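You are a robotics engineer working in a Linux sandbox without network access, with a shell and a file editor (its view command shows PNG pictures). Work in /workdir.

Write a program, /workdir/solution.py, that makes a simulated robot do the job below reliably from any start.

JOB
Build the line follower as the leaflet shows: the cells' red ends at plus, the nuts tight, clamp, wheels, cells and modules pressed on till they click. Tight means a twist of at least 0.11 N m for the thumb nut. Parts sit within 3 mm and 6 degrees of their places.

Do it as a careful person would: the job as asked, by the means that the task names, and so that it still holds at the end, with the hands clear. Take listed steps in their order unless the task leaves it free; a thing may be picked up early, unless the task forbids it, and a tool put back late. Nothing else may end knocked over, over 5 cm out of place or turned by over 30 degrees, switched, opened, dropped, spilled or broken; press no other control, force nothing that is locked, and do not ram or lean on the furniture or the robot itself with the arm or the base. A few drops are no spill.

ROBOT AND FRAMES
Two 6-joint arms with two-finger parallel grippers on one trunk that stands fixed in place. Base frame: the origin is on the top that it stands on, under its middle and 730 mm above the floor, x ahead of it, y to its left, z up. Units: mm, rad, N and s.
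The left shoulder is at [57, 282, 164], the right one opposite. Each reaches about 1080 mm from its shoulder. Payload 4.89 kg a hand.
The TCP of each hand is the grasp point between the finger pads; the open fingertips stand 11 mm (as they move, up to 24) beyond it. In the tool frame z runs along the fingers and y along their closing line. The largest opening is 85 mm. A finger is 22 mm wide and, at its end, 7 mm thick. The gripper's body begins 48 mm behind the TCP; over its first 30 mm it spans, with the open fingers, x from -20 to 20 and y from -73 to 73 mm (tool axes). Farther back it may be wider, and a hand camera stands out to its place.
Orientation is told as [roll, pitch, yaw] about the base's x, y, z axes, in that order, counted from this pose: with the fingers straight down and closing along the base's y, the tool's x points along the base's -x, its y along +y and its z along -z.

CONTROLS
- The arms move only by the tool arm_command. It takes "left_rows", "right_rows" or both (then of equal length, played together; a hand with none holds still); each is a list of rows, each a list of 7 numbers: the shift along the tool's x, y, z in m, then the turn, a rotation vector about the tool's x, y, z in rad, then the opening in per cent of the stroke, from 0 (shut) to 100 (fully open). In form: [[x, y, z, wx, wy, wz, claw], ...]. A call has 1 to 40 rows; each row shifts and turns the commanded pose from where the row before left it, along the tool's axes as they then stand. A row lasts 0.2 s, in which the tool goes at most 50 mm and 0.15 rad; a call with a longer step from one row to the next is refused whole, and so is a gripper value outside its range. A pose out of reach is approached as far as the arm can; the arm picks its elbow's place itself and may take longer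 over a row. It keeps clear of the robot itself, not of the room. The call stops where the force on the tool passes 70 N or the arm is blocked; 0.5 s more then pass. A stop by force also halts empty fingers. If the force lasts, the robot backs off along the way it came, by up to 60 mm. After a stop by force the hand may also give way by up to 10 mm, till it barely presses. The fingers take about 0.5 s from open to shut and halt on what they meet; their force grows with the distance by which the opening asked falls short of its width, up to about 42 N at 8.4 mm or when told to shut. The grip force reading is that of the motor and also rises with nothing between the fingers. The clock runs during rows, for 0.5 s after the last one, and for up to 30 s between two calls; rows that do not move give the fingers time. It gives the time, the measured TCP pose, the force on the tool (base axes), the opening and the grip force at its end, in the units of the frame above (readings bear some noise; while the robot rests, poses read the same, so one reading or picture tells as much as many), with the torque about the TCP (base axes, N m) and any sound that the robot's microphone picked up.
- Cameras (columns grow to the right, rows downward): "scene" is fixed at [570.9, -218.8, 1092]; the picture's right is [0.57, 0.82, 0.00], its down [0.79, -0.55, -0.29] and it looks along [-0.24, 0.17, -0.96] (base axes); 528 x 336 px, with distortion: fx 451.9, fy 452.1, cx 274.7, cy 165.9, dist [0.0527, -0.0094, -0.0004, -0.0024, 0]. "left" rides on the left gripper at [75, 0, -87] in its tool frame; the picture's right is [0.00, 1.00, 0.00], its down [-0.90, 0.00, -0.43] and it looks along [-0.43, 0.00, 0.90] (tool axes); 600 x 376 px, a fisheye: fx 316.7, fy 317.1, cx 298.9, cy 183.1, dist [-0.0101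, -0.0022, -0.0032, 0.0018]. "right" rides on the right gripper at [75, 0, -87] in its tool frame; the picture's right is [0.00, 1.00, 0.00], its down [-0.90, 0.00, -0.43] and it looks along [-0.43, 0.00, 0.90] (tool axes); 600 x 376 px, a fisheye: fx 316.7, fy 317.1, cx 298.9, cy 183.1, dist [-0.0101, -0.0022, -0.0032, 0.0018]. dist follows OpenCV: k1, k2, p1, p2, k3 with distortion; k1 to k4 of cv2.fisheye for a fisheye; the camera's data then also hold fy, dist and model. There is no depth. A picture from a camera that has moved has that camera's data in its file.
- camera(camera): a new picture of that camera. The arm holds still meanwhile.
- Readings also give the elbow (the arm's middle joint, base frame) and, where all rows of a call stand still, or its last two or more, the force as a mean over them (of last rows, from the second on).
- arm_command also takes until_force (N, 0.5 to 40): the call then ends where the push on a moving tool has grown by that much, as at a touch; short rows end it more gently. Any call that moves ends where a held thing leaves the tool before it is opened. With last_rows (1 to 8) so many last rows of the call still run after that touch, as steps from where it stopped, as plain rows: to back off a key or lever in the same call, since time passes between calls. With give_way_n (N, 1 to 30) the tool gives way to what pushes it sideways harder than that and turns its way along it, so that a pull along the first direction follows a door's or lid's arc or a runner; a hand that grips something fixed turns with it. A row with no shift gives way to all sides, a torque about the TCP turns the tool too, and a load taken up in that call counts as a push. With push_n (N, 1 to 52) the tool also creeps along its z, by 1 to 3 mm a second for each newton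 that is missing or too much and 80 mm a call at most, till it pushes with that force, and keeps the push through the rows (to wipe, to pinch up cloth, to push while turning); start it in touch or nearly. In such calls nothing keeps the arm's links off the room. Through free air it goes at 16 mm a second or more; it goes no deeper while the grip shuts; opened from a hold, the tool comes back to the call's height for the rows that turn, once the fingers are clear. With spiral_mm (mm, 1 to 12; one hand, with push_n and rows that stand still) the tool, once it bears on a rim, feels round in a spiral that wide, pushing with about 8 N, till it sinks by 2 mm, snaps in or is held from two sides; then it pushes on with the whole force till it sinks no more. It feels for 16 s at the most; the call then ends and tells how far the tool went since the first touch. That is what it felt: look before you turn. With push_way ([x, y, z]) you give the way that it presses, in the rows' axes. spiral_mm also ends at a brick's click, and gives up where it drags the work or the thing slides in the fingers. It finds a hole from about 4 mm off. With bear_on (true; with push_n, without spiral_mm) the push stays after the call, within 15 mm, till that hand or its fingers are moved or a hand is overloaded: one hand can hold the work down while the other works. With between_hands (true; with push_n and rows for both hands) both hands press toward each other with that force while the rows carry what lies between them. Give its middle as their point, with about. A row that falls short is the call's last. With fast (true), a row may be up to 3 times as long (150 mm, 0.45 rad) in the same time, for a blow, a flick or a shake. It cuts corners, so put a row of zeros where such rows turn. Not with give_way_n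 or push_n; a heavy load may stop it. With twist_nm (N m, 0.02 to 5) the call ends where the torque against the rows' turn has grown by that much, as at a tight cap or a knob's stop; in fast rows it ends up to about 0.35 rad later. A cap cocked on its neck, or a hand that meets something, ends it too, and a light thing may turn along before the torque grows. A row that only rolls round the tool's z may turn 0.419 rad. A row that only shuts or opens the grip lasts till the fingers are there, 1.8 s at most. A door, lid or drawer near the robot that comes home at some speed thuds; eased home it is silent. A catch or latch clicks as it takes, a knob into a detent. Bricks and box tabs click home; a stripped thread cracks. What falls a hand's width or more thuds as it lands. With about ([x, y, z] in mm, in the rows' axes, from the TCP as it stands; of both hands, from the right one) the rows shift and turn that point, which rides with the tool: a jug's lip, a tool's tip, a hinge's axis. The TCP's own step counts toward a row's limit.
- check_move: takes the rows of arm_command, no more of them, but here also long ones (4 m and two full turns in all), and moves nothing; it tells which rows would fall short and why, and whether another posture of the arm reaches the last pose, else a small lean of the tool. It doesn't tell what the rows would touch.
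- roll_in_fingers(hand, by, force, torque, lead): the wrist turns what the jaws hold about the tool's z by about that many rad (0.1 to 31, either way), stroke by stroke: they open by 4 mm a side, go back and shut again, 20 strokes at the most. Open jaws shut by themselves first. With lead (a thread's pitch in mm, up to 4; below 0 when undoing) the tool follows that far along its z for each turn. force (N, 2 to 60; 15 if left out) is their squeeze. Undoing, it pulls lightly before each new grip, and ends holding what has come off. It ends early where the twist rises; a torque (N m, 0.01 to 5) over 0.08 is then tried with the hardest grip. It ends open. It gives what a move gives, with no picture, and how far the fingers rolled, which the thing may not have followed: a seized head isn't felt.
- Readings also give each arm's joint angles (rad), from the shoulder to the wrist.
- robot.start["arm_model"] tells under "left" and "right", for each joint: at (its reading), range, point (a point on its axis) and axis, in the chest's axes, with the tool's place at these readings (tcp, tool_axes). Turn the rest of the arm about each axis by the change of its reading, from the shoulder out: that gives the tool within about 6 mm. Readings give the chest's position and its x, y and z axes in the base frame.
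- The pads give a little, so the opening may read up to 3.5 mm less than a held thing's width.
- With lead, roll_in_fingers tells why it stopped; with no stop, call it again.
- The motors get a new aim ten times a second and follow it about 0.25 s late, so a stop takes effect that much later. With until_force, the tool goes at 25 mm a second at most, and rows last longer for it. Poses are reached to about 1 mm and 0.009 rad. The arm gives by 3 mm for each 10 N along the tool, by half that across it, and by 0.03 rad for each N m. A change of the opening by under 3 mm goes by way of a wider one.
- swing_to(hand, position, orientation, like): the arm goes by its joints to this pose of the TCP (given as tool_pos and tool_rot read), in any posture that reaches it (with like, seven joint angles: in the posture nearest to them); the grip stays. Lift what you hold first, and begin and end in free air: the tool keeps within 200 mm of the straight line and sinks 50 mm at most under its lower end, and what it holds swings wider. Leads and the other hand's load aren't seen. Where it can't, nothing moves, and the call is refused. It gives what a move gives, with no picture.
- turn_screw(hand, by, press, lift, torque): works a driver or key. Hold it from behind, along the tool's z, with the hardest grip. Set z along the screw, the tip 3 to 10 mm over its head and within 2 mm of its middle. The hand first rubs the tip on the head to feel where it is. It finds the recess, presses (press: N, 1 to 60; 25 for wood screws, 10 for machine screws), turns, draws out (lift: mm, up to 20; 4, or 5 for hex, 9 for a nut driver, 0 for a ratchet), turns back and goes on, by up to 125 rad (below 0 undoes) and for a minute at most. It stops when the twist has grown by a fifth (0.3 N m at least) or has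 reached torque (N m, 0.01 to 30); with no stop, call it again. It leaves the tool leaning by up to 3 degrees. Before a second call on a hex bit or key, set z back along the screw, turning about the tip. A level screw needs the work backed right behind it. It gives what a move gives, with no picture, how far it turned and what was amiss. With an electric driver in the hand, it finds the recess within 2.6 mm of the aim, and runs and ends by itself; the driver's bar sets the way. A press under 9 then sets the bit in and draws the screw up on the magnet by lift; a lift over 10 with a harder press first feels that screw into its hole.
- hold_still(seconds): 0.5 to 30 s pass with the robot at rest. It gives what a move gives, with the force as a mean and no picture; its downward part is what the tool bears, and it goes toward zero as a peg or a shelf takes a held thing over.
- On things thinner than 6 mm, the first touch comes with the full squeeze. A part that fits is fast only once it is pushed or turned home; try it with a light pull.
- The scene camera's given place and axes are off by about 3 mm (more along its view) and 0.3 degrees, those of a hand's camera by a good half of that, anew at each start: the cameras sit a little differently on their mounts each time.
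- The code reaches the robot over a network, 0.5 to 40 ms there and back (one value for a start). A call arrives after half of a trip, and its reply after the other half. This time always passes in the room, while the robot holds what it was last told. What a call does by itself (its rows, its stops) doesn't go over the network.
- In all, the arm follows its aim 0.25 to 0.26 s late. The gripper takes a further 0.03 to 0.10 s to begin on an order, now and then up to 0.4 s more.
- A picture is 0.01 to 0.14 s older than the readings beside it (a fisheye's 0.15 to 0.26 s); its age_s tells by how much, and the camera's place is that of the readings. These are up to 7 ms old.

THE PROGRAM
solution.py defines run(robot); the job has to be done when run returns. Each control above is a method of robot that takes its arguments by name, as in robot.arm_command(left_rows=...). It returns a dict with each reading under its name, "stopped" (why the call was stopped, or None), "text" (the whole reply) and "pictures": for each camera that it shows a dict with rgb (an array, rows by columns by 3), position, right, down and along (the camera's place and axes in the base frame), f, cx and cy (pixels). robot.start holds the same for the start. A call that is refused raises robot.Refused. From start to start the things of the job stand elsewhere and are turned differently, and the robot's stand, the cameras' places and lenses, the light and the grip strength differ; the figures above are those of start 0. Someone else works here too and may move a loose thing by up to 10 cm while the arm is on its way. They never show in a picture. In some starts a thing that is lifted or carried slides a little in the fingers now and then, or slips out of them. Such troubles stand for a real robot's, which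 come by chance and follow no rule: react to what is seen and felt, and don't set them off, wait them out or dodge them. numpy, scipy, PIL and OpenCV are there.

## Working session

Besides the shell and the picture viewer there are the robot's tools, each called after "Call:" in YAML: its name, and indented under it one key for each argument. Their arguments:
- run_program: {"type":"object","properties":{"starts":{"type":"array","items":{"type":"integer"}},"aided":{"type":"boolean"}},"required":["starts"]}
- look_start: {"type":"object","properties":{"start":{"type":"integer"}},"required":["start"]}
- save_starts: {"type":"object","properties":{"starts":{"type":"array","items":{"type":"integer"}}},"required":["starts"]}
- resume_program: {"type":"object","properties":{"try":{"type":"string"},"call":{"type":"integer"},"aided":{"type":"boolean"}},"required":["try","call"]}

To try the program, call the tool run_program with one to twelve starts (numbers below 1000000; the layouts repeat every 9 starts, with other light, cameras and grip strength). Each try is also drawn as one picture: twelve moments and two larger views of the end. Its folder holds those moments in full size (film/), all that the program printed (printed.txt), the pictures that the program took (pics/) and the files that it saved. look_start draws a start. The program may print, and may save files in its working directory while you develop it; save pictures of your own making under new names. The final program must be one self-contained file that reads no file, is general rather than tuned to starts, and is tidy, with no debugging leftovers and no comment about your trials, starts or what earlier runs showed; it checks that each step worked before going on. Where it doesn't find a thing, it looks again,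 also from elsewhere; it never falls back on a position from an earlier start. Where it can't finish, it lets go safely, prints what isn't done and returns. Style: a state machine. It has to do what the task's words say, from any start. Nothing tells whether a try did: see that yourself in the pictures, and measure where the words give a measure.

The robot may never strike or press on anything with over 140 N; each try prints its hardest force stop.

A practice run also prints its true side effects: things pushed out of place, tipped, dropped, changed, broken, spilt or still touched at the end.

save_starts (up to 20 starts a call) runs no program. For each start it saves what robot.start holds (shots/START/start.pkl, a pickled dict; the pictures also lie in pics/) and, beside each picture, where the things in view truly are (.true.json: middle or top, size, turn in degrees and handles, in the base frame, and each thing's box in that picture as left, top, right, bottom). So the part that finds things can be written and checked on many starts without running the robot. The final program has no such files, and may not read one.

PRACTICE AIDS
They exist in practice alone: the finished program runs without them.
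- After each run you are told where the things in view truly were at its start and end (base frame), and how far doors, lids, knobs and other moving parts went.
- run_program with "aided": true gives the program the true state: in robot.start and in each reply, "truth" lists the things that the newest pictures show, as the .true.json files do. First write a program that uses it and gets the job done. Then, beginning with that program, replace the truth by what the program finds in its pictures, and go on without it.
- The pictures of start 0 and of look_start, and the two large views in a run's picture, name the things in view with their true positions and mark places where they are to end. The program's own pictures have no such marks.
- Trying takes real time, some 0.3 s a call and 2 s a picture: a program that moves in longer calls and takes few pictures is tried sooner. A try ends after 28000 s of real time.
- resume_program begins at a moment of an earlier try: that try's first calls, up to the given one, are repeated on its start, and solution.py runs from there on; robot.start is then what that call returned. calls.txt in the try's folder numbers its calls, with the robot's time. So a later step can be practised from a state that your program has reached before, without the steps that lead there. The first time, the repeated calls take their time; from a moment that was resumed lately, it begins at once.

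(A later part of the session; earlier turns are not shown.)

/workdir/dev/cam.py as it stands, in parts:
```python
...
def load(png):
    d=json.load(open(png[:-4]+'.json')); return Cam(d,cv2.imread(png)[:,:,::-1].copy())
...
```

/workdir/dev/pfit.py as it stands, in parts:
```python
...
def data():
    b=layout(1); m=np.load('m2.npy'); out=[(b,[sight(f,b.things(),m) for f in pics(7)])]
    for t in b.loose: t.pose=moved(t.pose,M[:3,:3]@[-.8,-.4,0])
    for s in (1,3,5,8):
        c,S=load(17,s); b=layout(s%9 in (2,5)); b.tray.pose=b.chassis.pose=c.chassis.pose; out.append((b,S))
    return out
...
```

```bash
cd /workdir; cat src/g_plan.py; cat dev/harness.py; cat dev/final.py; cat dev/ed.py
```

```text
# ------------------------------------------------------------------------------------------------
# Planning: poses of the hand that are in reach and keep clear of things
# ------------------------------------------------------------------------------------------------

HOVER, SAG = 55.0, 7.0


class Bench:
    """What is known to stand on the table. Nests are where the parts lay at first."""

    def __init__(self, place):
        self.tray, self.chassis = Thing(TRAY, place), Thing(CHASSIS, place)
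        self.fitted, self.loose, self.nests = {}, [], []

    @property
    def assembly(self):
        return [self.chassis, *self.fitted.values()]

    @property
    def ground(self):
        return self.tray.place[2] + FLOOR

    def wanted(self, kind):
        return sum(seat.kind is kind and seat not in self.fitted for seat in SEATS)

    def astray(self, thing):
        return all(np.linalg.norm(nest.place - thing.place) > 10 for nest in self.nests)

    def missing(self):
        return [kind for kind in KINDS if sum(thing.kind is kind for thing in self.loose) < self.wanted(kind)]

    def vacant(self, kind, R, random):
        """A pose on the tray for a part that is turned like this: near the chassis, with room, and off the chocks."""
        chocks = [nest for nest in self.nests if nest.kind in (WHEEL, CELL)]
        low, high = self.bounds(self.assembly + self.loose + chocks)[:, :, :2]
        own = self.bounds([Thing(kind, pose(self.tray.place, R))])[:, :, :2]
        spots = combinations(range(-330, 331, 10), range(-140, 121, 10))
        near, far = spots + own[0].min(0), spots + own[1].max(0)
        room = np.linalg.norm(np.maximum(np.maximum(low - far[:, None], near[:, None] - high), 0), axis=2).min(1)
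        edge = (TRAY.shape.half[0, :2] - np.maximum(-near, far)).min(1)
        merit = np.minimum(np.minimum(room, 40), 2 * edge) - 0.03 * np.linalg.norm(spots, axis=1) + random.uniform(0, 4, len(spots))
        return grounded(kind, pose(apply(self.tray.pose, [*spots[merit.argmax()], 0]), R), self.ground)

    def things(self, *but):
        return [thing for thing in (self.tray, *self.assembly, *self.loose) if thing not in but]

    def under_leaflet(self, points):
        """How much higher the points would have to be to keep clear of the leaflet behind the tray."""
        local = apply(inverse(self.tray.pose), points)
        return ((local[:, 1] - 175) / 0.45 - local[:, 2] + 1e3 * np.minimum(local[:, 1] - 160, 0)).max()

    def bounds(self, things):
        """The lower and upper corners of boxes round all solids, in the tray's frame."""
        corners = []
        for thing in things:
            T, shape = inverse(self.tray.pose) @ thing.pose, thing.kind.shape
            centre, half = apply(T, shape.centre), shape.half @ np.abs(T[:3, :3]).T
            corners.append(np.stack([centre - half, centre + half]))
        return np.concatenate(corners, 1)


def lean(T):
    return np.degrees(np.arccos(np.clip(-T[..., 2, 2], -1, 1)))


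def backed(tool, distance):
    return tool @ shift(z=-distance)


@functools.lru_cache(maxsize=None)
def holds(kind, scant):
    """The ways to hold a part: the grip, the tool's pose in the part's frame, and a cost.

    To tip a part over, the hand comes at a slant and may hold it near a corner of the pads. Scant holds, by the
    edges of the pads, serve only to lift a part out of a narrow place."""
    found, tipping = [], combinations(combinations((0, 90, 180, 270), (35, 45, 55)).sum(1), [0], (-7, -3.5, 3.5, 7))
    by_edges = combinations(range(0, 360, 10), (0, -1.5), (-9, -6, -3, 3, 6, 9))
    for grip, side in itertools.product(kind.grips, BOTH if kind.round_axis is None else [1]):
        plain = combinations(range(0, 360, 10), {0, grip.spare / 2, grip.spare}, [0])
        for pitch, extra, aside in by_edges if scant else [*plain, *tipping]:
            y = side * grip.axis
            z = spin(y * np.radians(pitch)) @ np.roll(grip.axis, 1)
            place = grip.point + z * (grip.depth + extra - fingertip(grip.width)) + aside * np.cross(y, z)
            found.append((grip, pose(place, np.c_[np.cross(y, z), y, z]), grip.cost - extra + abs(aside)))
    return found


@dataclass
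class Plan:
    """How to take a part, and where it is to go: to a seat, into which it may have fallen, or else onto the tray."""
    thing: Thing
    origin: np.ndarray
    grip: Grip
    hold: np.ndarray
    opening: float
    goal: np.ndarray
    release: float
    seat: Seat = None
    fallen_in: bool = False


class Planner:
    """Taken things are still on the bench, but will be in the hand when it comes to placing."""

    def __init__(self, arm, bench, camera, setbacks, taken=()):
        self.arm, self.bench, self.camera, self.taken, self.placings = arm, bench, camera, taken, {}
        self.random, self.variety = np.random.default_rng(setbacks), 4 * setbacks

    def strain(self, T):
        """A cost for leaning the tool, for bringing the wrist close to the shoulder and for winding it up.

        After setbacks some chance is added, so that other ways get tried."""
        wrist = T[..., :3, 3] - 242 * T[..., :3, 2] - self.arm.chain.point[0]
        radius = np.hypot(wrist[..., 0], wrist[..., 1])
        winding = wrap(np.arctan2(-T[..., 1, 0], -T[..., 0, 0]) - np.arctan2(wrist[..., 1], wrist[..., 0]))
        cost = lean(T) ** 2 / 60 + 0.15 * np.maximum(300 - radius, 0) + 0.4 * winding ** 2
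        cost += self.random.uniform(0, self.variety, cost.shape)
        return np.where((radius > 255) & (lean(T) < 57), cost, np.inf)

    def free(self, tool, width, things):
        points, room = hand_points(round(width, 1))
        points = apply(tool, points)
        near = sorted(things, key=lambda thing: np.linalg.norm(thing.place - tool[:3, 3]))
        return self.bench.under_leaflet(points) < 0 < (points[:, 2] - room).min() and not any(
            thing.kind.shape.touches(apply(inverse(thing.pose), points), room)
            for thing in near if np.linalg.norm(thing.place - tool[:3, 3]) < thing.kind.shape.reach + 160)

    def viewpoint(self, target, distance, wish):
        """The pose, turned as nearly as wished, that has the target in the middle of the picture."""
        leans = [np.zeros(3)] + [spin(Z * k * np.pi / 4) @ X * a for k in range(8) for a in (0.2, 0.4, 0.6)]
        yaw, wished_lean = yaw_and_lean(wish)
        sight = self.camera[:3, 3] + distance * self.camera[:3, 2]
        turns = [wish] + [upright(yaw + k * np.pi / 6, lean) for k in range(12) for lean in leans + [wished_lean]]
        poses = np.array([pose(target - R @ sight, R) for R in turns])
        cost = 0.3 * self.strain(poses) + 30 * np.linalg.norm(poses[:, :3, :3] - wish, axis=(1, 2))
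        for i in np.argsort(cost)[:np.isfinite(cost).sum()]:
            T = poses[i]
            if self.rise(T, STROKE, None) <= 0 and self.arm.posture(T) is not None and self.arm.can_go(T):
                return T
        raise Trouble("no place to look from")

    def rise(self, tool, width, load):
        """How much higher the hand and its load would have to be to pass over everything."""
        bench, pieces = self.bench, hand_pieces(round(width))
        points = apply(tool, hand_points(round(width))[0])
        local, starts = apply(inverse(bench.tray.pose), points), np.cumsum([0] + [len(p) for p, _ in pieces[:-1]])
        own = np.stack([np.minimum.reduceat(local, starts), np.maximum.reduceat(local, starts)])
        if load:
            own = np.concatenate([own, bench.bounds([Thing(load.kind, moved(tool @ load.pose, -SAG * Z))])], 1)
        low, high = bench.bounds(bench.things())
        over = ((own[0, :, None, :2] < high[:, :2] + 14) & (own[1, :, None, :2] > low[:, :2] - 14)).all(2)
        rises = (high[:, 2] - own[0, :, None, 2])[over]
        return max(rises.max(initial=FLOOR - own[0, :, 2].min()) + 11, bench.under_leaflet(points))

    def above(self, tool):
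        """The pose, raised as far as the open hand needs to keep clear."""
        return moved(tool, Z * max(self.rise(tool, STROKE, None), 0))

    def route(self, goal, width, load=None):
        """Poses from where the hand is to the goal that pass low over everything."""
        arm, way = self.arm, [self.arm.aim]
        for corner in arm.sweep(arm.aim, arm.joints, goal):
            way += arm.line(way[-1], corner, 25)
        heights = np.array([T[2, 3] + max(self.rise(T, width, load), 0) for T in way])
        heights = np.max([heights, np.r_[heights[1:], 0], np.r_[0, heights[:-1]]], 0)
        heights = np.minimum(np.maximum.accumulate(heights), np.maximum.accumulate(heights[::-1])[::-1])
        return [moved(T, Z * (height - T[2, 3])) for T, height in zip(way, heights)] + [goal]

    def opening(self, tool, grip, thing, others, margins):
        """The first of the openings at which the hand can come to this part and leave it, or None."""
        if not self.free(tool, grip.width, others):
            return None
        for margin in margins:
            width = min(grip.width + margin, STROKE)
            if all(self.free(backed(tool, d), width, others + [thing]) for d in (0, 12, 30)):
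                return width
        return None

    def plan(self, things, goals, way=-Z, scant=False):
        """The easiest way to bring one of these parts to one of the goals, or None."""
        kind, options = things[0].kind, []
        sources = [(thing, thing.pose @ turned) for thing in things for turned in likenesses(kind)]
        origins, goals = (np.array(a) for a in ([T for _, T in sources], [T @ S for T in goals for S in likenesses(kind)]))
        for grip, hold, cost in holds(kind, scant):
            pick_cost, place_cost = self.strain(origins @ hold), self.strain(goals @ hold)
            options.append((cost + pick_cost.min() + place_cost.min(), grip, hold, pick_cost, place_cost))
        best, least = None, np.inf
        for bound, grip, hold, pick_cost, place_cost in sorted(options, key=lambda option: option[0]):
            if bound > least - 2:
                break
            place = self.cheapest(place_cost, lambda i: self.placing(Thing(kind, goals[i]), grip, hold, way))
            pick = place and self.cheapest(pick_cost, lambda i: self.picking(sources[i][0], grip, origins[i] @ hold))
            if pick:
                cost = bound - pick_cost.min() - place_cost.min() + pick[0] + place[0]
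                if cost < least:
                    thing, origin = sources[pick[1]]
                    least, best = cost, Plan(thing, origin, grip, hold, pick[2], goals[place[1]], place[2])
        return best

    def to_seat(self, things, seat):
        """A move straight to the seat, or None. A nut finds its stud only from a hand that is nearly upright."""
        goal, way = self.bench.chassis.pose @ seat.pose, self.bench.chassis.pose[:3, :3] @ seat.way
        plan = self.plan(things, [goal], way)
        if plan and seat.kind is NUT and lean(plan.goal @ plan.hold) > 32:
            return None
        if plan:
            step = offset(seat.kind, plan.origin, goal)
            left, askew = step[:3] @ way, np.linalg.norm(step[3:])
            plan.seat, plan.fallen_in = seat, left < seat.engage and np.linalg.norm(step[:3] - left * way) < 2.5 and askew < 0.12
            plan.goal = moved(plan.origin, left * way) if plan.fallen_in else plan.goal
        return plan

    def aside(self, things, seat):
        """A move to a place and side on the tray from which the part gets to its seat in the fewest moves."""
        kind = seat.kind
        stations = [Thing(kind, self.bench.vacant(kind, (turn(Z, heading) @ rest)[:3, :3], self.random))
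                    for rest in rests(kind) for heading in np.arange(0, 360, 90) + self.random.uniform(0, 90)]
        nearer, useful = [station for station in stations if self.to_seat([station], seat)], []
        while nearer:
            goals, stations = [station.pose for station in nearer], [station for station in stations if station not in nearer]
            plan, useful = self.plan(things, goals), useful + goals
            if plan:
                return plan
            nearer = [station for station in stations if self.plan([station], goals)]
        return self.plan(things, useful, scant=True) if useful else None

    @staticmethod
    def cheapest(costs, check):
        """The cost, index and opening of the cheapest choice that passes the check; narrow openings cost more."""
        for i in np.argsort(costs)[:min(np.isfinite(costs).sum(), 24)]:
            opening, penalty = check(i)
            if opening:
                return costs[i] + penalty, i, opening
        return None

    def picking(self, thing, grip, tool):
        opening = self.opening(tool, grip, thing, self.bench.things(thing), (18, 11, 6, 4))
        if opening and self.arm.can_work(backed(tool, HOVER), tool, moved(tool, 40 * Z)):
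            return opening, 0.5 * (min(grip.width + 18, STROKE) - opening)
        return None, 0

    def placing(self, thing, grip, hold, way):
        tool, key = thing.pose @ hold, thing.pose.tobytes() + hold.tobytes()
        if key not in self.placings:
            opening = self.opening(tool, grip, thing, self.bench.things(*self.taken), (5, 3.6))
            self.placings[key] = opening and self.arm.can_work(moved(tool, 60 * Z - 15 * way), tool, backed(tool, HOVER)) and opening
        return self.placings[key], 0
import lib,pickle,time,traceback,sys,cfg
from lib import *
np.set_printoptions(precision=1,suppress=True,linewidth=200)
Mi=inverse(turn(Z,45))
def show(T):
    m=Mi@T; return '(%.1f %.1f %.1f | %.0f %.0f %.0f)'%(*m[:3,3],*Rotation.from_matrix(m[:3,:3]).as_euler('xyz',degrees=True))
def go(robot):
    F=open('log.txt','w'); t0=time.time(); S=[]; n=[0]; TR=[]
    def fmt(a):
        if isinstance(a,Thing): return a.kind.name+show(a.pose)
        if isinstance(a,Rating): return 's%.2f p%.2f e%.2f g%.0f'%(a.seen,a.paint,a.edges,a.gain)
        if isinstance(a,np.ndarray) and a.shape==(6,): return '['+' '.join('%.1f'%x for x in a*[1,1,1,57.3,57.3,57.3])+']'
        if isinstance(a,np.ndarray): return '['+' '.join('%.1f'%x for x in a.ravel())+']'
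        if isinstance(a,float): return '%.1f'%a
        return str(a)
    def note(*a):
        if a[0] in ('chassis','inspect','shut','  touch','  press','  rolled'):
            a=[np.r_[Mi[:3,:3]@x[:3],Mi[:3,:3]@x[3:]] if isinstance(x,np.ndarray) and x.shape==(6,) else Mi[:3,:3]@x if isinstance(x,np.ndarray) and x.shape==(3,) else x for x in a]
        print(' ',*map(fmt,a),file=F,flush=True)
        if a[0]=='in hand' and 'truth' in robot.start:
            now=truth_in_tool((b.arm.pose@b.held.pose)[:3,3])
            if 1.6<np.linalg.norm(now[0]-ref[0][0])<30 or np.linalg.norm(now[0])<40 and abs(now[1]-ref[0][1])>4: print('   true slide',fmt(now[0]-ref[0][0]),'tilt',ref[0][1],now[1],file=F,flush=True)
    ref=[None]
    def truth_in_tool(p):
        t=min(TR[-1][1],key=lambda t:np.linalg.norm(t['centre']-p))
        return apply(inverse(b.arm.pose),t['centre']),t.get('tilt')
    lib.note=note
    def pr(*a):
        print(*a); print('!!',*a,file=F,flush=True)
        if isinstance(sys.exc_info()[1],(ValueError,IndexError)): traceback.print_exc(file=F)
    lib.print=pr
    call=Arm.call; armed=[False]; fresh=[False]; dropped=set(); rng=np.random.default_rng(int(robot.start['pictures']['scene']['rgb'].sum()))
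    lib.MOST_SETBACKS=cfg.MOST_SETBACKS; first=rng.choice(cfg.FIRST)
    def logged(self,control,**k):
        rows=k.get('right_rows')
        if armed[0] and cur[0]=='carry' and rows and len(rows)>=7:
            armed[0]=False; T=self.aim; over=[]
            for i,row in enumerate(rows):
                T=T@pose(np.array(row[:3])*1000,spin(np.array(row[3:6]))); q=apply(inverse(b.bench.chassis.pose),T[:3,3])
                if abs(q[0])<50 and abs(q[1])<95: over.append(i)
            i=rng.choice(over) if over and rng.random()<cfg.OVER else rng.integers(1,len(rows)-2)
            i=min(i,len(rows)-2); claw=min(100,(self.width+7)/.85)
            k['right_rows']=rows[:i]+[row[:6]+[claw] for row in rows[i:i+2]]
            call(self,control,**k); r=call(self,control,right_rows=[[0]*7]*3); r['stopped']='the held thing left the tool'
            fresh[0]=True; note('DROP',b.held.kind.name,i,len(rows),apply(inverse(b.bench.chassis.pose),self.pose[:3,3])); return r
        r=call(self,control,**k); n[0]+=1
        ex=[l[:170] for l in r['text'].split('\n') if l.startswith(('stopped','heard'))]
        if ex and not ('until_force' in k or 'push_n' in k or control=='roll_in_fingers') or any('thud' in l or 'leaves' in l or 'left the' in l for l in ex): note('   call',n[0],control,ex)
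        if 'truth' in r and control=='camera': TR.append((len(S),r['truth']))
        return r
    Arm.call=logged
    move=Arm.move
    def mv(self,*way,**k):
        ok=move(self,*way,**k)
        if not ok and way and not ('until_force' in k or 'push_n' in k): note('   move failed',n[0],gap(self.pose,way[-1]),self.reply['stopped'],self.force,self.joints)
        return ok
    Arm.move=mv
    b=Build(robot); look=b.look; cur=['']
    def l():
        s=look(); d=dict(b.arm.reply['pictures']['right']); d['rgb']=cv2.imencode('.png',d['rgb'])[1]
        S.append(dict(pic=d,tool=b.arm.pose,width=b.arm.width,mount=b.mounting,state=cur[0],seat=b.next_seat() and b.next_seat().name,held=b.held and (b.held.kind.name,b.held.pose),
          tray=b.bench.tray.pose,chassis=b.bench.chassis.pose,fitted=[(k.name,t.pose) for k,t in b.bench.fitted.items()],loose=[(t.kind.name,t.pose) for t in b.bench.loose],goal=b.goal,last=b.last_seen))
        if cur[0]=='grasp':
            S[-1]['state']='shut'
            if 'truth' in robot.start: ref[0]=truth_in_tool(b.plan.thing.place)
        return s
    b.look=l
    for name in 'make_room find_kit calibrate survey search choose approach grasp carry insert tighten release inspect recover put_back give_up finish'.split():
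        if not hasattr(b,name): continue
        def wrap_(f,name=name):
            def g():
                cur[0]=name
                if name not in ('approach','grasp','release','insert','inspect','carry','tighten'):
                    print(name,b.bench and b.next_seat() and b.next_seat().name,'t=%.0f real=%.0f call=%d pic=%d'%(b.arm.reply['t'],time.time()-t0,n[0],len(S)),file=F,flush=True)
                if name=='grasp' and b.next_seat() not in dropped:
                    dropped.add(b.next_seat()); armed[0]=SEATS.index(b.next_seat())>=first and rng.random()<cfg.BY_KIND.get(b.next_seat().kind.name,cfg.DROP)
                if name=='insert': armed[0]=False
                r=f()
                if name=='choose' and r==b.approach: note('plan','seat' if b.plan.seat else 'aside',b.plan.thing,'w',b.plan.grip.width,'lean %.0f %.0f'%(lean(b.plan.origin@b.plan.hold),lean(b.plan.goal@b.plan.hold)))
                return r
            g.__name__=name; return g
        setattr(b,name,wrap_(getattr(b,name)))
    try: b.run()
    except Exception: traceback.print_exc(file=F); raise
    finally:
        F.flush(); pickle.dump(dict(S=S,TR=TR),open('data.pkl','wb'))
# writes the stripped program to solution.py (or the dev stub with "stub")
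import build,ast,re,sys,shutil
def final():
    out=[l for l in build.text().split('\n') if not l.strip().startswith('note(') and not l.endswith('# dev')]
    s='\n'.join(out).replace('def note(*a):\n    pass\n\n\n','')
    assert 'note' not in re.findall(r'\w+',s)
    s=re.sub(r'\n{4,}','\n\n\n',s); tree=ast.parse(s)
    # unused names
    words=re.findall(r'\w+',s)
    for n in ast.walk(tree):
        if isinstance(n,(ast.FunctionDef,ast.ClassDef)) and words.count(n.name)<2 and not n.name.startswith('__'): print('unused',n.name)
        if isinstance(n,ast.FunctionDef):
            st={x.id for x in ast.walk(n) if isinstance(x,ast.Name) and isinstance(x.ctx,ast.Store)}|{a.arg for a in n.args.args}
            ld={x.id for x in ast.walk(n) if isinstance(x,ast.Name) and isinstance(x.ctx,ast.Load)}
            for v in st-ld-{'_','self'}: print('unused',n.name,v)
    print(len(s.split('\n')),'lines; longest',max(map(len,s.split('\n'))))
    return s
if __name__=='__main__':
    open('/workdir/dev/lib.py','w').write(build.text())
    if sys.argv[1:]==['stub']: shutil.copy('/workdir/dev/stub.py','/workdir/solution.py')
    else: open('/workdir/solution.py','w').write(final())
def sub(p,a,b):
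    p='/workdir/'+p; s=open(p).read(); assert s.count(a)==1,(p,a,s.count(a)); open(p,'w').write(s.replace(a,b))
def between(p,a,b,new):
    p='/workdir/'+p; s=open(p).read(); i=s.index(a); j=s.index(b,i) if b else len(s); open(p,'w').write(s[:i]+new+s[j:])
```

```bash
cd /workdir; ls runs | tail -15; cat dev/lg.py; ls runs/036*; python dev/lg.py 036 71 200 | grep -n -B14 -A14 -i pop
```

```text
034_start65
035_start63
035_start64
035_start66
035_start67
035_start68
035_start74
036_start55
036_start62
036_start65
036_start69
036_start70
036_start71
036_start72
036_start77
"""compact log: python lg.py RUN [START] -> one line per step, anomalies in full"""
import sys,glob,re
import numpy as np
for d in sorted(glob.glob('/workdir/runs/%03d_start%s'%(int(sys.argv[1]),sys.argv[2] if len(sys.argv)>2 else '*'))):
    L=open(d+'/log.txt').read().split('\n'); print('==',d[-10:]); blocks=[]
    for l in L:
        if l.startswith('choose') and (not blocks or re.sub(' t=.*','',l)!=re.sub(' t=.*','',blocks[-1][0])): blocks.append([l])
        elif blocks: blocks[-1].append(l)
        elif l.startswith('!!'): print(l)
    out=[]
    for b in blocks:
        name=re.sub('choose | t=.*','',b[0]); txt='\n'.join(b); fl=[]
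        for l in b:
            if l.startswith(('!!','Trace','  File')) or 'Error' in l or 'true slide' in l or 'forgot' in l or 'found' in l or ' call ' in l or 'aside' in l or 'DROP' in l or 'lost' in l or 'rake' in l: fl.append(re.sub(' +',' ',l)[:int(sys.argv[3]) if len(sys.argv)>3 else 90])
            if 'in hand' in l:
                v=np.array(re.search(r'\[(.*?)\]',l).group(1).split(),float)
                if np.abs(v).max()>1.5: fl.append(l.strip())
        n=txt.count(' touch '); h=txt.count(' hover ')
        if fl or n>1 or h>1: out.append('  %s: touches %d hovers %d; '%(name,n,h)+';'.join(fl))
    print('\n'.join(out)); print('  last:',[l for l in L if 'real=' in l][-1])
runs/036_start55:
calls.txt
data.pkl
film
film.png
log.txt
pics
printed.txt
solution.py

runs/036_start62:
calls.txt
data.pkl
film
film.png
log.txt
pics
printed.txt
solution.py

runs/036_start65:
calls.txt
data.pkl
film
film.png
log.txt
pics
printed.txt
solution.py

runs/036_start69:
calls.txt
data.pkl
film
film.png
log.txt
pics
printed.txt
solution.py

runs/036_start70:
calls.txt
data.pkl
film
film.png
log.txt
pics
printed.txt
solution.py

runs/036_start71:
calls.txt
data.pkl
film
film.png
log.txt
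pics
printed.txt
solution.py

runs/036_start72:
calls.txt
data.pkl
film
film.png
log.txt
pics
printed.txt
solution.py

runs/036_start77:
calls.txt
data.pkl
film
film.png
log.txt
pics
printed.txt
solution.py
1-== 36_start71
2:  first wheel: touches 6 hovers 4;  call 107 arm_command ['heard: pop'];!! carry: the arm did not get there;!! carry: the wheel slipped out; found wheel(51.0 -161.8 37.0 | -0 3 -76); call 130 arm_command ['stopped in row 8 (right hand): the held thing left the tool; the commanded pose is now the measured one'];!! carry: the wheel slipped out; found wheel(89.1 -190.1 18.7 | -99 90 -144); true slide [2.3 0.3 1.3] tilt 0 58; true slide [1.7 -0.1 1.5] tilt 0 58; true slide [1.7 0.4 1.3] tilt 0 57; true slide [2.5 0.2 1.0] tilt 0 56;!! insert: the wheel does not go into its place; true slide [1.7 0.1 1.2] tilt 0 34; found wheel(339.5 -253.3 18.6 | 131 90 -167); true slide [0.1 0.2 0.6] tilt 0 90
3-  second wheel: touches 1 hovers 2;  DROP wheel 2 12 [137.3 77.2 41.0];!! carry: the wheel slipped out; found wheel(371.7 -161.1 18.7 | -111 90 -161); true slide [-0.5 0.4 0.6] tilt 0 90
4-  line sensor: touches 1 hovers 2; 
5-  cell 2: touches 1 hovers 2;  DROP cell 28 30 [2.8 -53.9 62.3];!! carry: the cell slipped out; found cell(220.3 -297.6 46.5 | 0 -12 -0); true slide [0.1 0.3 -0.8] tilt 13 24
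6-  pillar 4: touches 0 hovers 1;  DROP pillar 17 21 [44.1 -65.9 104.1];!! carry: the pillar slipped out; found pillar(231.9 -319.6 33.8 | 90 -0 -94);!! choose: there is no way to take the pillar 4; found pillar(231.7 -319.8 33.9 | -90 -0 86);!! choose: there is no way to take the pillar 4; found pillar(231.6 -319.7 34.5 | -2 -90 -2);!! choose: there is no way to take the pillar 4; found pillar(231.7 -320.0 34.0 | 90 -0 86);!! choose: there is no way to take the pillar 4; found pillar(231.6 -319.6 33.6 | 179 -90 -3);!! choose: there is no way to take the pillar 4; found pillar(231.6 -319.8 34.0 | 90 -0 -95);!! choose: there is no way to take the pillar 4; found pillar(231.6 -319.8 34.7 | 88 -23 -94);!! choose: there is no way to take the pillar 4; found pillar(231.7 -319.8 34.0 | -1 -90 -2);!! choose: there is no way to take the pillar 4;!! Not done: pillar 4, top deck, thumb nut 1, thumb nut 2, thumb nut 3, thumb nut 4, sonar, motor driver, controller
7-  last: give_up pillar 4 t=1122 real=1300 call=518 pic=140
```

```bash
cd /workdir; cat src/e_vision.py
```

```text
# ------------------------------------------------------------------------------------------------
# Seeing: the shapes are compared with the pictures by their paints and their edges.
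# ------------------------------------------------------------------------------------------------

def bluish(rgb):
    r, g, b = np.moveaxis(rgb + 4, -1, 0)
    return (b > 1.35 * r) & (g > 1.2 * r) & (b > g) & (b < 1.7 * g) & (g > 50)


def colour_bins(rgb):
    return tuple(np.moveaxis((np.sqrt(np.clip(rgb, 0, 255) / 256) * 40).astype(int), -1, 0))


def colour_odds(samples):
    """For each colour, its log likelihood among these samples."""
    table = np.zeros((40, 40, 40), np.float32)
    np.add.at(table, colour_bins(samples), 40 ** 3 / max(len(samples), 5000))
    return np.log(np.minimum(gaussian_filter(table, 0.8), 100) + 0.7)


def paint_odds(light):
    """For each colour, the log likelihood of each paint in this light. A mirror may show the red chassis too."""
    random, n, tables = np.random.default_rng(0), 5000, []
    for k, (colour, dark, glare) in enumerate(PAINTS):
        if k == MIRROR:
            colour = colour + np.maximum(random.uniform(-1, 1, (n, 1)), 0) * np.subtract(PAINTS[RED][0], colour)
        seen = colour * random.uniform(dark, 1.25, (n, 1)) * random.normal(1, 0.05, (n, 3))
        seen += glare * np.array([0.87, 1, 1.06]) * random.uniform(0, 1, (n, 1)) ** 3
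        tables.append(colour_odds(seen * light + random.normal(0, 3, (n, 3))))
    return np.stack(tables + [np.full_like(tables[0], 1.9)], -1)


def trace(eye, rays, things):
    """Depth, paint and thing that each ray meets."""
    depth, paint, owner = np.full(len(rays), np.inf), np.full(len(rays), UNKNOWN), np.full(len(rays), -1)
    for k, thing in enumerate(things):
        shape, start, local = thing.look, apply(inverse(thing.pose), eye), rays @ thing.pose[:3, :3]
        to_middle = shape.middle - start
        near = np.flatnonzero(to_middle @ to_middle - (local @ to_middle) ** 2 < shape.reach ** 2)
        if len(near):
            hit, hit_paint = shape.cast(start, local[near])
            first = hit < depth[near]
            depth[near[first]], paint[near[first]], owner[near[first]] = hit[first], hit_paint[first], k
    return depth, paint, owner


# Points on a shape's edges, where each was found and how surely, and how plain it should have been.
Edges = collections.namedtuple("Edges", "sample points pixels normals weights plain")


class Sight(View):
    """A hand camera's picture, with the part of it that the fingers leave clear and the odds of each paint.

    Its pose follows from the tool's and from the camera's mounting on the hand."""

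    def __init__(self, data, tool, width, mounting, things):
        super().__init__(data)
        self.tool = tool
        self.remount(mounting)
        hidden = np.zeros(self.rgb.shape[:2], np.uint8)
        for points, _ in hand_pieces(round(width))[:10]:
            cv2.fillConvexPoly(hidden, cv2.convexHull(self.project(apply(tool, points)).astype(np.int32)), 1)
        hidden[-22:] = 1
        self.clear = cv2.dilate(hidden, np.ones((5, 5), np.uint8)) == 0
        grid = self.grid(8)
        colours = self.at(self.rgb, grid)
        blue = bluish(colours) & self.at(self.clear, grid)
        on_tray = blue & (trace(self.eye, self.rays(grid).reshape(-1, 3), things)[1].reshape(blue.shape) == TRAY_BLUE)
        chosen = next((colours[m] for m in (on_tray, blue) if m.sum() > 30), np.array([PAINTS[TRAY_BLUE][0]]))
        chosen = chosen[chosen.sum(1) >= np.percentile(chosen.sum(1), 30)]
        self.light = np.median(chosen, 0) / PAINTS[TRAY_BLUE][0]
        self.odds = paint_odds(self.light)[colour_bins(self.rgb)]

    def remount(self, mounting):
        self.pose = self.tool @ mounting

    def grid(self, step):
        return np.stack(np.meshgrid(*[np.arange(0.0, n, step) for n in self.size]), -1)

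    def at(self, image, pixels, *more):
        x, y = np.moveaxis(np.clip(np.rint(pixels), 0, self.size - 1).astype(int), -1, 0)
        return image[(y, x, *more)]

    def sees(self, pixels, border=4):
        return self.shows(pixels, border) & self.at(self.clear, pixels)

    def face(self, thing, count=400):
        """Points spread evenly over the thing's image, their paints, and the pixels that each stands for."""
        outline = self.project(apply(thing.pose, thing.kind.shape.skin[::7]))
        low, high = outline.min(0) - 2, outline.max(0) + 2
        step = max(np.sqrt(np.prod(high - low) / count), 0.8)
        grid = np.stack(np.meshgrid(*[np.arange(a, b, step) for a, b in zip(low, high)]), -1).reshape(-1, 2)
        rays = self.rays(grid)
        depth, paint, owner = trace(self.eye, rays, [thing])
        return self.eye + rays[owner == 0] * depth[owner == 0, None], paint[owner == 0], step ** 2

    def edges(self, thing, others, search):
        """Finds the thing's edges within search pixels of where they should be."""
        shape, world = thing.kind.shape, [thing, *others]
        solid, place, tangent = shape.outline(apply(inverse(thing.pose), self.eye))
        points = apply(thing.pose, shape.points(solid, place))
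        pixels, rays = self.project(points), points - self.eye
        keep = np.flatnonzero(self.sees(pixels, 6))
        keep = keep[trace(self.eye, unit(rays[keep]), world)[0] > np.linalg.norm(rays[keep], axis=1) - 0.4]
        along = unit(self.project(points[keep] + 0.1 * tangent[keep] @ thing.pose[:3, :3].T) - pixels[keep])
        normal = along[:, ::-1] * [1, -1]
        beside = pixels[keep, None] + normal[:, None] * np.array([-2.2, -0.6, 0.6, 2.2])[:, None]
        paint = trace(self.eye, self.rays(beside).reshape(-1, 3), world)[1].reshape(-1, 4)
        clean = (paint[:, 0] == paint[:, 1]) & (paint[:, 1] != paint[:, 2]) & (paint[:, 2] == paint[:, 3])
        clean &= self.sees(beside).all(1)
        keep, along, normal, paint = keep[clean], along[clean], normal[clean], paint[clean]
        if not len(keep):
            return Edges(np.zeros((0, 4)), points[keep], along, normal, np.zeros(0), np.zeros(0))
        offsets = np.arange(-search - 3, search + 3.01, 0.25)
        line = pixels[keep, None] + normal[:, None] * offsets[:, None]
        profile = sum(self.sample(line + along[:, None] * k) for k in (-1, 0, 1)) / 3
        slope = np.linalg.norm(profile[:, 14:-8] - profile[:, 8:-14], axis=2)
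        side = np.clip(self.at(self.odds, line, paint[:, :1]) - self.at(self.odds, line, paint[:, 3:]), -2, 2)
        n = len(offsets) - 24
        fits = sum(side[:, 12 - k:][:, :n] - side[:, 12 + k:][:, :n] for k in (5, 8, 11)) / 12
        offsets, rows = offsets[12:-12], np.arange(len(keep))
        peak = (slope[:, 1:-1] >= slope[:, 2:]) & (slope[:, 1:-1] > slope[:, :-2]) & self.sees(line[:, 12:-12])
        merit = peak * np.sqrt(slope[:, 1:-1]) * np.maximum(fits, 0) * np.exp(-0.5 * (offsets / search) ** 2)
        best = merit.argmax(1)
        a, b, c = (slope[rows, best + k] for k in range(3))
        offset = offsets[best] + 0.25 * np.clip(0.5 * (a - c) / (a - 2 * b + c - 1e-9), -1, 1)
        weight = (merit[rows, best] > 0) * np.clip((b - 8) / 30, 0, 1) * np.clip(2 * fits[rows, best], 0, 1)
        return Edges(np.c_[solid, place][keep], points[keep], pixels[keep] + normal * offset[:, None], normal, weight,
                     np.where((paint >= MIRROR).any(1), 0.3, 1))

    def misfit(self, points, pixels, normals):
        """How far the points lie off their edges, and how that changes as each point moves."""
        off = ((self.project(points + 0.01 * np.vstack([np.zeros(3), np.eye(3)])[:, None]) - pixels) * normals).sum(2)
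        return off[0], (off[1:] - off[0]).T / 0.01


def refine(group, sights, others, doubt, axes=np.eye(3), searches=(4, 2.5, 1.5), mounting=None):
    """Moves the group as one body until its edges lie on those in the pictures.

    doubt tells how far off it may be, in mm and degrees about the given axes. With a mounting, the camera's
    place on the hand is fitted too, and returned."""
    start, told, size = group[0].pose, mounting, 6 if mounting is None else 12
    frame = np.kron(np.eye(2), axes)
    prior = np.diag(np.r_[np.zeros(6), np.repeat([1 / 4, 1 / 0.008], 3) ** 2][:size])
    prior[:6, :6] = frame @ np.diag((np.array(doubt, float) * np.repeat([1, np.pi / 180], 3)) ** -2) @ frame.T
    if group[0].kind.round_axis is not None:
        axle = start[:3, :3] @ group[0].kind.round_axis
        prior[3:6, 3:6] += 1e7 * np.outer(axle, axle)
    for search in searches:
        found, origin = [], group[0].pose
        for sight in sights:
            edges = [sight.edges(thing, [t for t in group + others if t is not thing], search) for thing in group]
            found.append([np.concatenate([e[k] for e in edges]) for k in range(1, 5)])
        for scale in (search / 2, search / 3, search / 4, search / 4):
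            error = np.r_[gap(start, group[0].pose), [] if mounting is None else gap(np.eye(4), inverse(told) @ mounting)]
            A, b = prior.copy(), -prior @ error
            for sight, (points, pixels, normals, weights) in zip(sights, found):
                points = apply(group[0].pose @ inverse(origin), points)
                off, pull = sight.misfit(points, pixels, normals)
                J = np.c_[pull, np.cross(points - group[0].place, pull),
                          -pull @ sight.pose[:3, :3], -np.cross(points - sight.eye, pull) @ sight.pose[:3, :3]][:, :size]
                weighted = J.T * weights / (1 + (off / scale) ** 2)
                A, b = A + weighted @ J, b - weighted @ off
            step = np.linalg.solve(A, b)
            change = nudged(group[0].pose, step[:6]) @ inverse(group[0].pose)
            for thing in group:
                thing.pose = change @ thing.pose
            if mounting is not None:
                mounting = mounting @ nudged(np.eye(4), step[6:])
                for sight in sights:
                    sight.remount(mounting)
    return mounting


@dataclass
class Rating:
    """How well a thing fits a picture: the shares of it in view, in the right paint and with its edges found."""
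    seen: float
    paint: float
    edges: float
    gain: float

    @property
    def good(self):
        return self.gain > 0 and self.paint > 0.6 and self.edges > 0.5

    @property
    def absent(self):
        return self.seen > 0.3 and self.gain < 0 and (self.edges < 0.3 or self.paint < 0.15)


def rate(thing, sight, others):
    points, paint, area = sight.face(thing, 900)
    pixels, rays = sight.project(points), points - sight.eye
    depth, behind, _ = trace(sight.eye, unit(rays), others)
    seen = sight.sees(pixels) & (depth > np.linalg.norm(rays, axis=1) - 0.5)
    if seen.sum() < 10:
        return Rating(0, 0, 0, 0)
    odds, rows = sight.at(sight.odds, pixels[seen]), np.arange(seen.sum())
    own = odds[rows, paint[seen]]
    edges = sight.edges(thing, others, 2)
    close = (np.abs(sight.misfit(edges.points, edges.pixels, edges.normals)[0]) < 1.2) & (edges.weights > 0.05)
    return Rating(seen.mean(), np.mean(own > np.minimum(odds.max(1) - 2, 1.5)), close @ edges.plain / (edges.plain.sum() + 3),
                  np.clip(own - odds[rows, behind[seen]], -3 * (paint[seen] != MIRROR), 3).sum() * area)


def edge_field(sight, blur):
    """The edges of a picture as vectors with doubled angles, so that the sign of the contrast drops out."""
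    image = cv2.GaussianBlur(np.sqrt(sight.rgb), (0, 0), 0.7)
    square = ((np.gradient(image, axis=1) + 1j * np.gradient(image, axis=0)) ** 2).sum(2)
    field = sight.clear * square / (np.abs(square) ** 0.75 + 0.15)
    return cv2.GaussianBlur(np.dstack([field.real, field.imag]).astype(np.float32), (0, 0), blur)


class Imprint:
    """How a part shows between the fingers before it is lifted; later pictures tell how it has slid since."""

    def __init__(self, sight, part, pivot):
        self.pose, self.pivot = part.pose, apply(part.pose, pivot)
        pixels = sight.grid(1)
        rays = sight.rays(pixels)
        depth = trace(sight.eye, rays.reshape(-1, 3), [Thing(part.kind, sight.tool @ part.pose)])[0].reshape(sight.clear.shape)
        depth = np.where(np.isfinite(depth), depth, cv2.erode(np.minimum(depth, 1e4), np.ones((7, 7))))
        strength = np.linalg.norm(edge_field(sight, 0.5), axis=2) * (depth < 1e4)
        chosen = np.flatnonzero(strength > 0.3 * np.percentile(strength[strength > 0], 95))
        chosen = np.unravel_index(np.random.default_rng(0).permutation(chosen)[:700], strength.shape)
        self.points = apply(inverse(sight.tool), sight.eye + rays[chosen] * depth[chosen][:, None]) - self.pivot
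        self.vectors = edge_field(sight, 0.5)[chosen]

    def compare(self, sight, may_tilt):
        """The part's pose in the tool's frame. A slide counts only if it fits the picture clearly better than none."""
        down = unit(-sight.tool[2, :3] * [1, 0, 1])
        camera = inverse(sight.pose) @ sight.tool

        def motion(drop, side, tilt):
            return pose(self.pivot + drop * down + side * np.cross(Y, down)) @ turn(Y, tilt)

        def agreement(field, slides, count):
            local = np.array([apply(camera @ motion(*slide), self.points[:count]) for slide in slides])
            seen = cv2.remap(field, sight.pixels(local).astype(np.float32), None, cv2.INTER_LINEAR)
            fit = (seen * self.vectors[:count]).sum((1, 2)) / (self.vectors[:count] ** 2).sum()
            return fit * (1 - 0.03 * np.sqrt((slides / [15, 1.5, 5]) ** 2 + 0.01).sum(1) ** 0.8)

        def polished(slide):
            for size in (0.7, 0.7, 0.7, 0.35, 0.35, 0.35, 0.15, 0.15):
                trials = slide + combinations((0, -1, 1), (0, -1, 1), (0, -2, 2)) * size
                fits = agreement(field, trials, None)
                slide = trials[fits.argmax()]
            return fits.max() - 0.01, slide

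        field, drops = edge_field(sight, 0.5), combinations(np.arange(0, 20, 0.25), (0, -0.3, 0.3), [0])
        fits = agreement(field, drops, None)
        results = [(max(*fits[:3], 0.43) + 0.07, drops[0]), (fits.max(), drops[fits.argmax()])]
        if may_tilt:
            slides = combinations(np.arange(-3, 20, 1.5), np.arange(-6, 7, 1.5), np.arange(-32, 33, 4))
            results += map(polished, [drops[0], *slides[np.argsort(-agreement(edge_field(sight, 1.6), slides, 200))[:8]]])
        note("imprint", "%.2f" % max(fits[:3]), *["%.2f" % r[0] for r in results[1:2] + sorted(results[2:], key=lambda r: r[0])[-1:]])
        return motion(*max(results, key=lambda result: result[0])[1]) @ pose(-self.pivot) @ self.pose
```

```bash
cd /workdir; grep -n -B10 -A40 "heard: pop" runs/036_start71/log.txt | cut -c1-220; sed -n 100,112p runs/036_start71/calls.txt | cut -c1-400; echo; grep -n -B8 -A8 "heard: pop" runs/018_start1/log.txt | cut -c1-220; grep -l "pop" runs/*/log.txt
```

```text
52-  in hand [0.0 0.0 0.0 0.0 0.0 0.0]
53-  chassis [0.1 -0.1 -0.0 0.0 -0.0 0.1] s0.70 p0.87 e0.87 g76987
54-    touch 8.1 [0.7 -0.9 8.1 0.1 0.2 -0.1] [-1.8 0.1 0.0] 0
55-    press 10 0.2 [0.0 -0.5 0.2 0.0 -0.2 -0.2] [-1.1 4.0 11.1] 1
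56-  chassis [0.2 -0.2 -0.0 0.0 0.0 -0.4] s0.76 p0.85 e0.89 g61577
57-  inspect [0.3 -0.4 0.0 -0.1 0.2 0.3] s1.00 p0.92 e0.95 g11263
58-choose first wheel t=142 real=148 call=97 pic=26
59-  plan seat wheel(17.3 -159.2 36.5 | -0 3 -0) w 55.6 lean 3 0
60-  hover wheel(17.4 -159.2 36.5 | 0 2 0) s1.00 p0.91 e0.76 g15956
61-  shut 55.9 [0.5 -0.1 0.3 -0.1 0.0 -0.3]
62:     call 107 arm_command ['heard: pop']
63-     move failed 107 [1.4 -5.1 -11.1 -2.1 -0.7 -0.4] None [-10.2 10.8 30.6] [0.8 0.1 2.3 137.0 88.0 0.6]
64-!! carry: the arm did not get there
65-recover first wheel t=158 real=163 call=107 pic=28
66-put_back first wheel t=158 real=163 call=107 pic=28
67-     move failed 108 [0.3 3.1 11.7 1.7 0.7 0.3] None [0.5 -0.3 4.7] [1.0 -0.2 2.5 131.8 91.1 10.3]
68-!! carry: the wheel slipped out
69-recover first wheel t=160 real=169 call=108 pic=28
70-search first wheel t=166 real=175 call=113 pic=29
71-  seeds [145.3 -86.6 40.0] [61.3 -22.6 100.0] [41.3 -6.6 52.0] [255.0 -21.6 43.9]
72-    hunt wheel(161.2 -199.5 37.6 | 0 -0 -5) -6717.5 0.07
73-    hunt wheel(51.3 -162.8 36.7 | -0 0 -76) 31750.9 0.72
74-    hunt wheel(51.3 -162.8 36.7 | 0 0 -76) 31786.5 0.73
75-    hunt wheel(51.3 -162.8 36.7 | 0 0 -76) 31759.9 0.73
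76-    hunt wheel(51.3 -162.8 36.7 | 90 0 -76) 30310.9 0.72
77-    hunt wheel(51.2 -162.7 37.1 | -0 -0 104) 25737.3 0.68
78-    hunt wheel(51.3 -162.7 37.1 | -0 -0 104) 25690.4 0.67
79-    hunt wheel(165.7 -200.5 37.6 | -2 -23 11) -2019.9 0.18
80-    hunt wheel(51.0 -161.8 37.0 | -0 3 -76) 28589.6 0.90
81-    hunt wheel(51.0 -161.8 37.0 | -0 3 -76) 28589.2 0.89
82-    hunt wheel(51.0 -161.8 37.0 | -0 3 -76) 28552.6 0.89
83-    hunt wheel(51.0 -161.8 37.0 | -0 3 -76) 28589.7 0.89
84-    hunt wheel(51.0 -161.9 37.0 | -127 3 -76) 27116.1 0.89
85-    hunt wheel(51.0 -161.8 37.0 | -78 3 -76) 27107.7 0.89
86-    hunt wheel(51.0 -161.9 37.0 | 97 -3 104) 21923.6 0.82
87-    hunt wheel(51.0 -161.9 37.0 | -20 -3 104) 22843.9 0.82
88-  found wheel(51.0 -161.8 37.0 | -0 3 -76)
89-choose first wheel t=184 real=203 call=121 pic=33
90-  plan seat wheel(51.0 -161.8 36.5 | -0 3 -76) w 55.6 lean 7 10
91-  hover wheel(51.2 -162.1 36.5 | -0 3 -77) s1.00 p0.95 e0.80 g18534
92-  shut 55.6 [0.1 0.4 1.0 -0.2 0.1 -0.1]
93-     call 130 arm_command ['stopped in row 8 (right hand): the held thing left the tool; the commanded pose is now the measured one']
94-     move failed 130 [45.1 18.2 -31.8 1.9 -3.4 41.3] stopped in row 8 (right hand): the held thing left the tool; the commanded pose is now the measured one [0.0 -0.4 -0.4] [0.9 -0.1 2.4 136.8 95.0 49.2]
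95-!! carry: the wheel slipped out
96-recover first wheel t=215 real=227 call=130 pic=35
97-search first wheel t=220 real=231 call=135 pic=36
98-  seeds [191.1 -70.5 16.0] [63.1 -22.5 84.0] [211.1 -78.5 60.0] [255.0 -21.6 43.9]
99-    hunt wheel(166.3 -195.9 37.1 | 0 0 -6) -29097.1 0.08
100-    hunt wheel(89.1 -190.1 18.7 | -99 90 -144) 46758.3 0.87
101-    hunt wheel(89.1 -190.1 18.7 | -99 90 -139) 46775.9 0.86
102-    hunt wheel(89.1 -190.1 18.7 | 145 90 -152) 46336.1 0.86
100 129.2 s arm_command
101 130.3 s arm_command
102 131.4 s arm_command
103 132.5 s arm_command
104 133.6 s arm_command
105 135.1 s arm_command
106 136.6 s arm_command
107 138.2 s arm_command
108 139.7 s arm_command
109 140.7 s arm_command
110 142.4 s arm_command
111 142.4 s camera
112 146.1 s arm_command

runs/034_start53/log.txt
runs/036_start71/log.txt
```

```bash
cd /workdir; grep -n -B8 -A8 "did not get there" runs/018_start1/log.txt | cut -c1-260 | head -60; grep -c "did not get there" runs/0*/log.txt | grep -v ":0"; grep -h -B1 "did not get there" runs/0*/log.txt | grep "move failed" | cut -c1-200
```

```text
67-    press 10 {} 1.7 [-1.6 0.9 -0.6 0.1 -0.1 -0.1] [0.8 -0.4 -1.2] 0
68-    press 12 {} -5.0 [5.0 1.0 0.3 0.1 0.3 -0.2] [-10.8 -0.5 5.3] 1
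69-  chassis [1.2 0.1 -0.0 0.2 0.0 -0.5] s0.52 p0.89 e0.83 g37293
70-  inspect [-0.6 0.2 -0.0 -0.0 -0.3 -0.1] s1.00 p0.77 e0.38 g10457
71-choose second wheel t=188 real=226 call=122 pic=27
72-  plan seat wheel(423.7 -159.6 37.0 | -180 2 -180) w 55.6 lean 2 1
73-  hover wheel(423.7 -159.5 36.9 | 180 3 180) s1.00 p0.98 e0.94 g17694
74-  shut 55.7 [0.6 -0.3 -0.5 -0.2 0.2 0.2]
75:!! carry: the arm did not get there
76-recover second wheel t=204 real=241 call=131 pic=28
77-give_up second wheel t=204 real=241 call=131 pic=28
78-!! Not done: second wheel, line sensor, cell 1, cell 2, pillar 1, pillar 2, pillar 3, pillar 4, top deck, thumb nut 1, thumb nut 2, thumb nut 3, thumb nut 4, sonar, motor driver, controller
runs/018_start1/log.txt:1
runs/024_start12/log.txt:2
runs/024_start19/log.txt:1
runs/025_start26/log.txt:1
runs/025_start32/log.txt:1
runs/030_start36/log.txt:1
runs/030_start40/log.txt:1
runs/030_start42/log.txt:1
runs/031_start56/log.txt:3
runs/035_start63/log.txt:1
runs/036_start71/log.txt:1
     move failed 108 [-1.3 -0.7 1.1 -0.0 0.0 -0.3] the held thing left the tool [0.5 -0.3 0.3] [0.8 0.1 2.3 138.6 90.0 0.7]
     move failed 153 [0.6 -1.1 -0.1 -0.3 -0.1 0.0] the held thing left the tool [1.0 0.6 0.6] [0.8 0.4 1.9 131.5 89.8 1.6]
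     move failed 129 [-0.5 0.9 0.1 -0.3 -0.0 0.1] the held thing left the tool [0.0 0.0 0.7] [0.8 0.4 1.9 132.3 89.8 1.8]
     move failed 153 [0.0 -1.2 -2.5 0.2 -0.4 0.0] the held thing left the tool [-0.8 0.0 1.4] [0.8 0.4 1.9 130.7 89.9 1.3]
     move failed 491 [-2.8 -9.0 -0.2 -0.1 -0.1 0.0] None [-0.3 -0.3 0.0] [0.2 0.1 2.8 193.0 51.7 -51.7]
     move failed 147 [-0.1 -1.8 0.6 -0.1 -0.3 0.1] the held thing left the tool [0.1 -0.4 -0.2] [0.8 0.1 2.3 137.9 89.7 0.8]
     move failed 360 [-163.0 103.5 -7.4 11.2 -10.6 50.0] None [0.0 -0.5 -0.2] [0.2 -0.6 2.6 90.0 97.4 -28.0]
     move failed 139 [-0.8 0.9 -0.7 0.2 0.4 0.2] the held thing left the tool [0.1 -0.5 2.0] [0.8 0.4 1.9 131.3 90.4 2.0]
     move failed 597 [44.0 45.4 88.0 -49.4 45.6 11.4] None [0.1 0.8 0.8] [0.6 0.3 2.8 221.4 84.4 -5.5]
     move failed 598 [16.5 15.5 64.4 -29.5 34.1 0.0] None [0.2 -0.2 0.6] [0.6 0.3 2.8 221.4 84.4 -5.5]
     move failed 599 [16.6 15.6 61.4 -29.6 34.2 0.1] None [0.4 -1.1 0.5] [0.6 0.3 2.8 220.3 84.4 -5.5]
     move failed 101 [1.3 1.8 -0.7 0.3 0.2 -0.1] the held thing left the tool [-0.1 -0.2 -0.2] [0.8 0.1 2.3 137.7 90.4 1.7]
     move failed 107 [1.4 -5.1 -11.1 -2.1 -0.7 -0.4] None [-10.2 10.8 30.6] [0.8 0.1 2.3 137.0 88.0 0.6]
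```

```bash
cd /workdir; cat > dev/t62.py <<'E'
import pickle,sys,numpy as np
d=pickle.load(open(f'/workdir/runs/{sys.argv[1]}/data.pkl','rb'))
a,b=int(sys.argv[2]),int(sys.argv[3]); names=sys.argv[4].split(',')
for n,tr in d['TR']:
    if a<=n<=b:
        s=d['S'][n] if n<len(d['S']) else None
        print(n,s and s['state'],s and s['seat'])
        for t in tr:
            if any(k in t['name'] for k in names):
                c=np.array(t['centre']); print('   ',t['name'],'%.1f %.1f %.1f'%((c[0]+c[1])/2**.5,(c[1]-c[0])/2**.5,c[2]),{k:v for k,v in t.items() if k not in('name','centre','box','size')})
E
python dev/t62.py 036_start71 25 30 motor,clamp,wheel,chassis
```

```text
25 inspect clamp
    drive motor 181.0 -215.0 39.0 {'yaw': 135.0, 'tilt': 90, 'foot_top_z': [28.0, 50.0]}
    drive motor 258.8 -215.0 39.0 {'yaw': 135.0, 'tilt': 90, 'foot_top_z': [28.0, 50.0]}
    motor clamp 219.9 -215.7 56.0 {'yaw': 45.0, 'tilt': 0, 'foot_top_z': [51.0, 61.0]}
    drive wheel 17.7 -159.1 37.0 {'yaw': 135.0, 'tilt': 87, 'foot_top_z': [8.0, 66.0]}
    drive wheel 422.1 -159.1 37.0 {'yaw': 135.0, 'tilt': 87, 'foot_top_z': [8.0, 66.0]}
26 approach first wheel
    drive motor 181.0 -215.0 39.0 {'yaw': 135.0, 'tilt': 90, 'foot_top_z': [28.0, 50.0]}
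    drive motor 258.8 -215.0 39.0 {'yaw': 135.0, 'tilt': 90, 'foot_top_z': [28.0, 50.0]}
    motor clamp 219.9 -215.7 56.0 {'yaw': 45.0, 'tilt': 0, 'foot_top_z': [51.0, 61.0]}
    drive wheel 17.7 -159.1 37.0 {'yaw': 135.0, 'tilt': 87, 'foot_top_z': [8.0, 66.0]}
    drive wheel 422.1 -159.1 37.0 {'yaw': 135.0, 'tilt': 87, 'foot_top_z': [8.0, 66.0]}
27 shut first wheel
    drive motor 181.0 -215.0 39.0 {'yaw': 135.0, 'tilt': 90, 'foot_top_z': [28.0, 50.0]}
    drive motor 258.8 -215.0 39.0 {'yaw': 135.0, 'tilt': 90, 'foot_top_z': [28.0, 50.0]}
    motor clamp 219.9 -215.7 56.0 {'yaw': 45.0, 'tilt': 0, 'foot_top_z': [51.0, 61.0]}
    drive wheel 17.7 -159.1 37.0 {'yaw': 135.0, 'tilt': 87, 'foot_top_z': [8.0, 66.0]}
    drive wheel 422.1 -159.1 37.0 {'yaw': 135.0, 'tilt': 87, 'foot_top_z': [8.0, 66.0]}
28 recover first wheel
    drive motor 180.3 -215.7 39.0 {'yaw': 136.0, 'tilt': 90, 'foot_top_z': [28.0, 50.0]}
    drive motor 258.1 -214.3 39.0 {'yaw': 135.0, 'tilt': 90, 'foot_top_z': [28.0, 50.0]}
    motor clamp 219.2 -215.0 57.0 {'yaw': 46.0, 'tilt': 0, 'foot_top_z': [52.0, 62.0]}
    drive wheel 51.6 -161.9 37.0 {'yaw': 60.0, 'tilt': 87, 'foot_top_z': [0.0, 74.0]}
    drive wheel 422.1 -159.1 37.0 {'yaw': 135.0, 'tilt': 87, 'foot_top_z': [8.0, 66.0]}
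29 search first wheel
    drive motor 180.3 -215.7 39.0 {'yaw': 136.0, 'tilt': 90, 'foot_top_z': [28.0, 50.0]}
    drive motor 258.1 -214.3 39.0 {'yaw': 135.0, 'tilt': 90, 'foot_top_z': [28.0, 50.0]}
    motor clamp 219.2 -215.0 57.0 {'yaw': 46.0, 'tilt': 0, 'foot_top_z': [52.0, 62.0]}
    drive wheel 51.6 -161.9 37.0 {'yaw': 60.0, 'tilt': 87, 'foot_top_z': [0.0, 74.0]}
    drive wheel 422.1 -159.1 37.0 {'yaw': 135.0, 'tilt': 87, 'foot_top_z': [8.0, 66.0]}
30 search first wheel
    drive motor 180.3 -215.7 39.0 {'yaw': 136.0, 'tilt': 90, 'foot_top_z': [28.0, 50.0]}
    drive motor 258.1 -214.3 39.0 {'yaw': 135.0, 'tilt': 90, 'foot_top_z': [28.0, 50.0]}
    motor clamp 219.2 -215.0 57.0 {'yaw': 46.0, 'tilt': 0, 'foot_top_z': [52.0, 62.0]}
    drive wheel 51.6 -161.9 37.0 {'yaw': 60.0, 'tilt': 87, 'foot_top_z': [0.0, 74.0]}
    drive wheel 422.1 -159.1 37.0 {'yaw': 135.0, 'tilt': 87, 'foot_top_z': [8.0, 66.0]}
```

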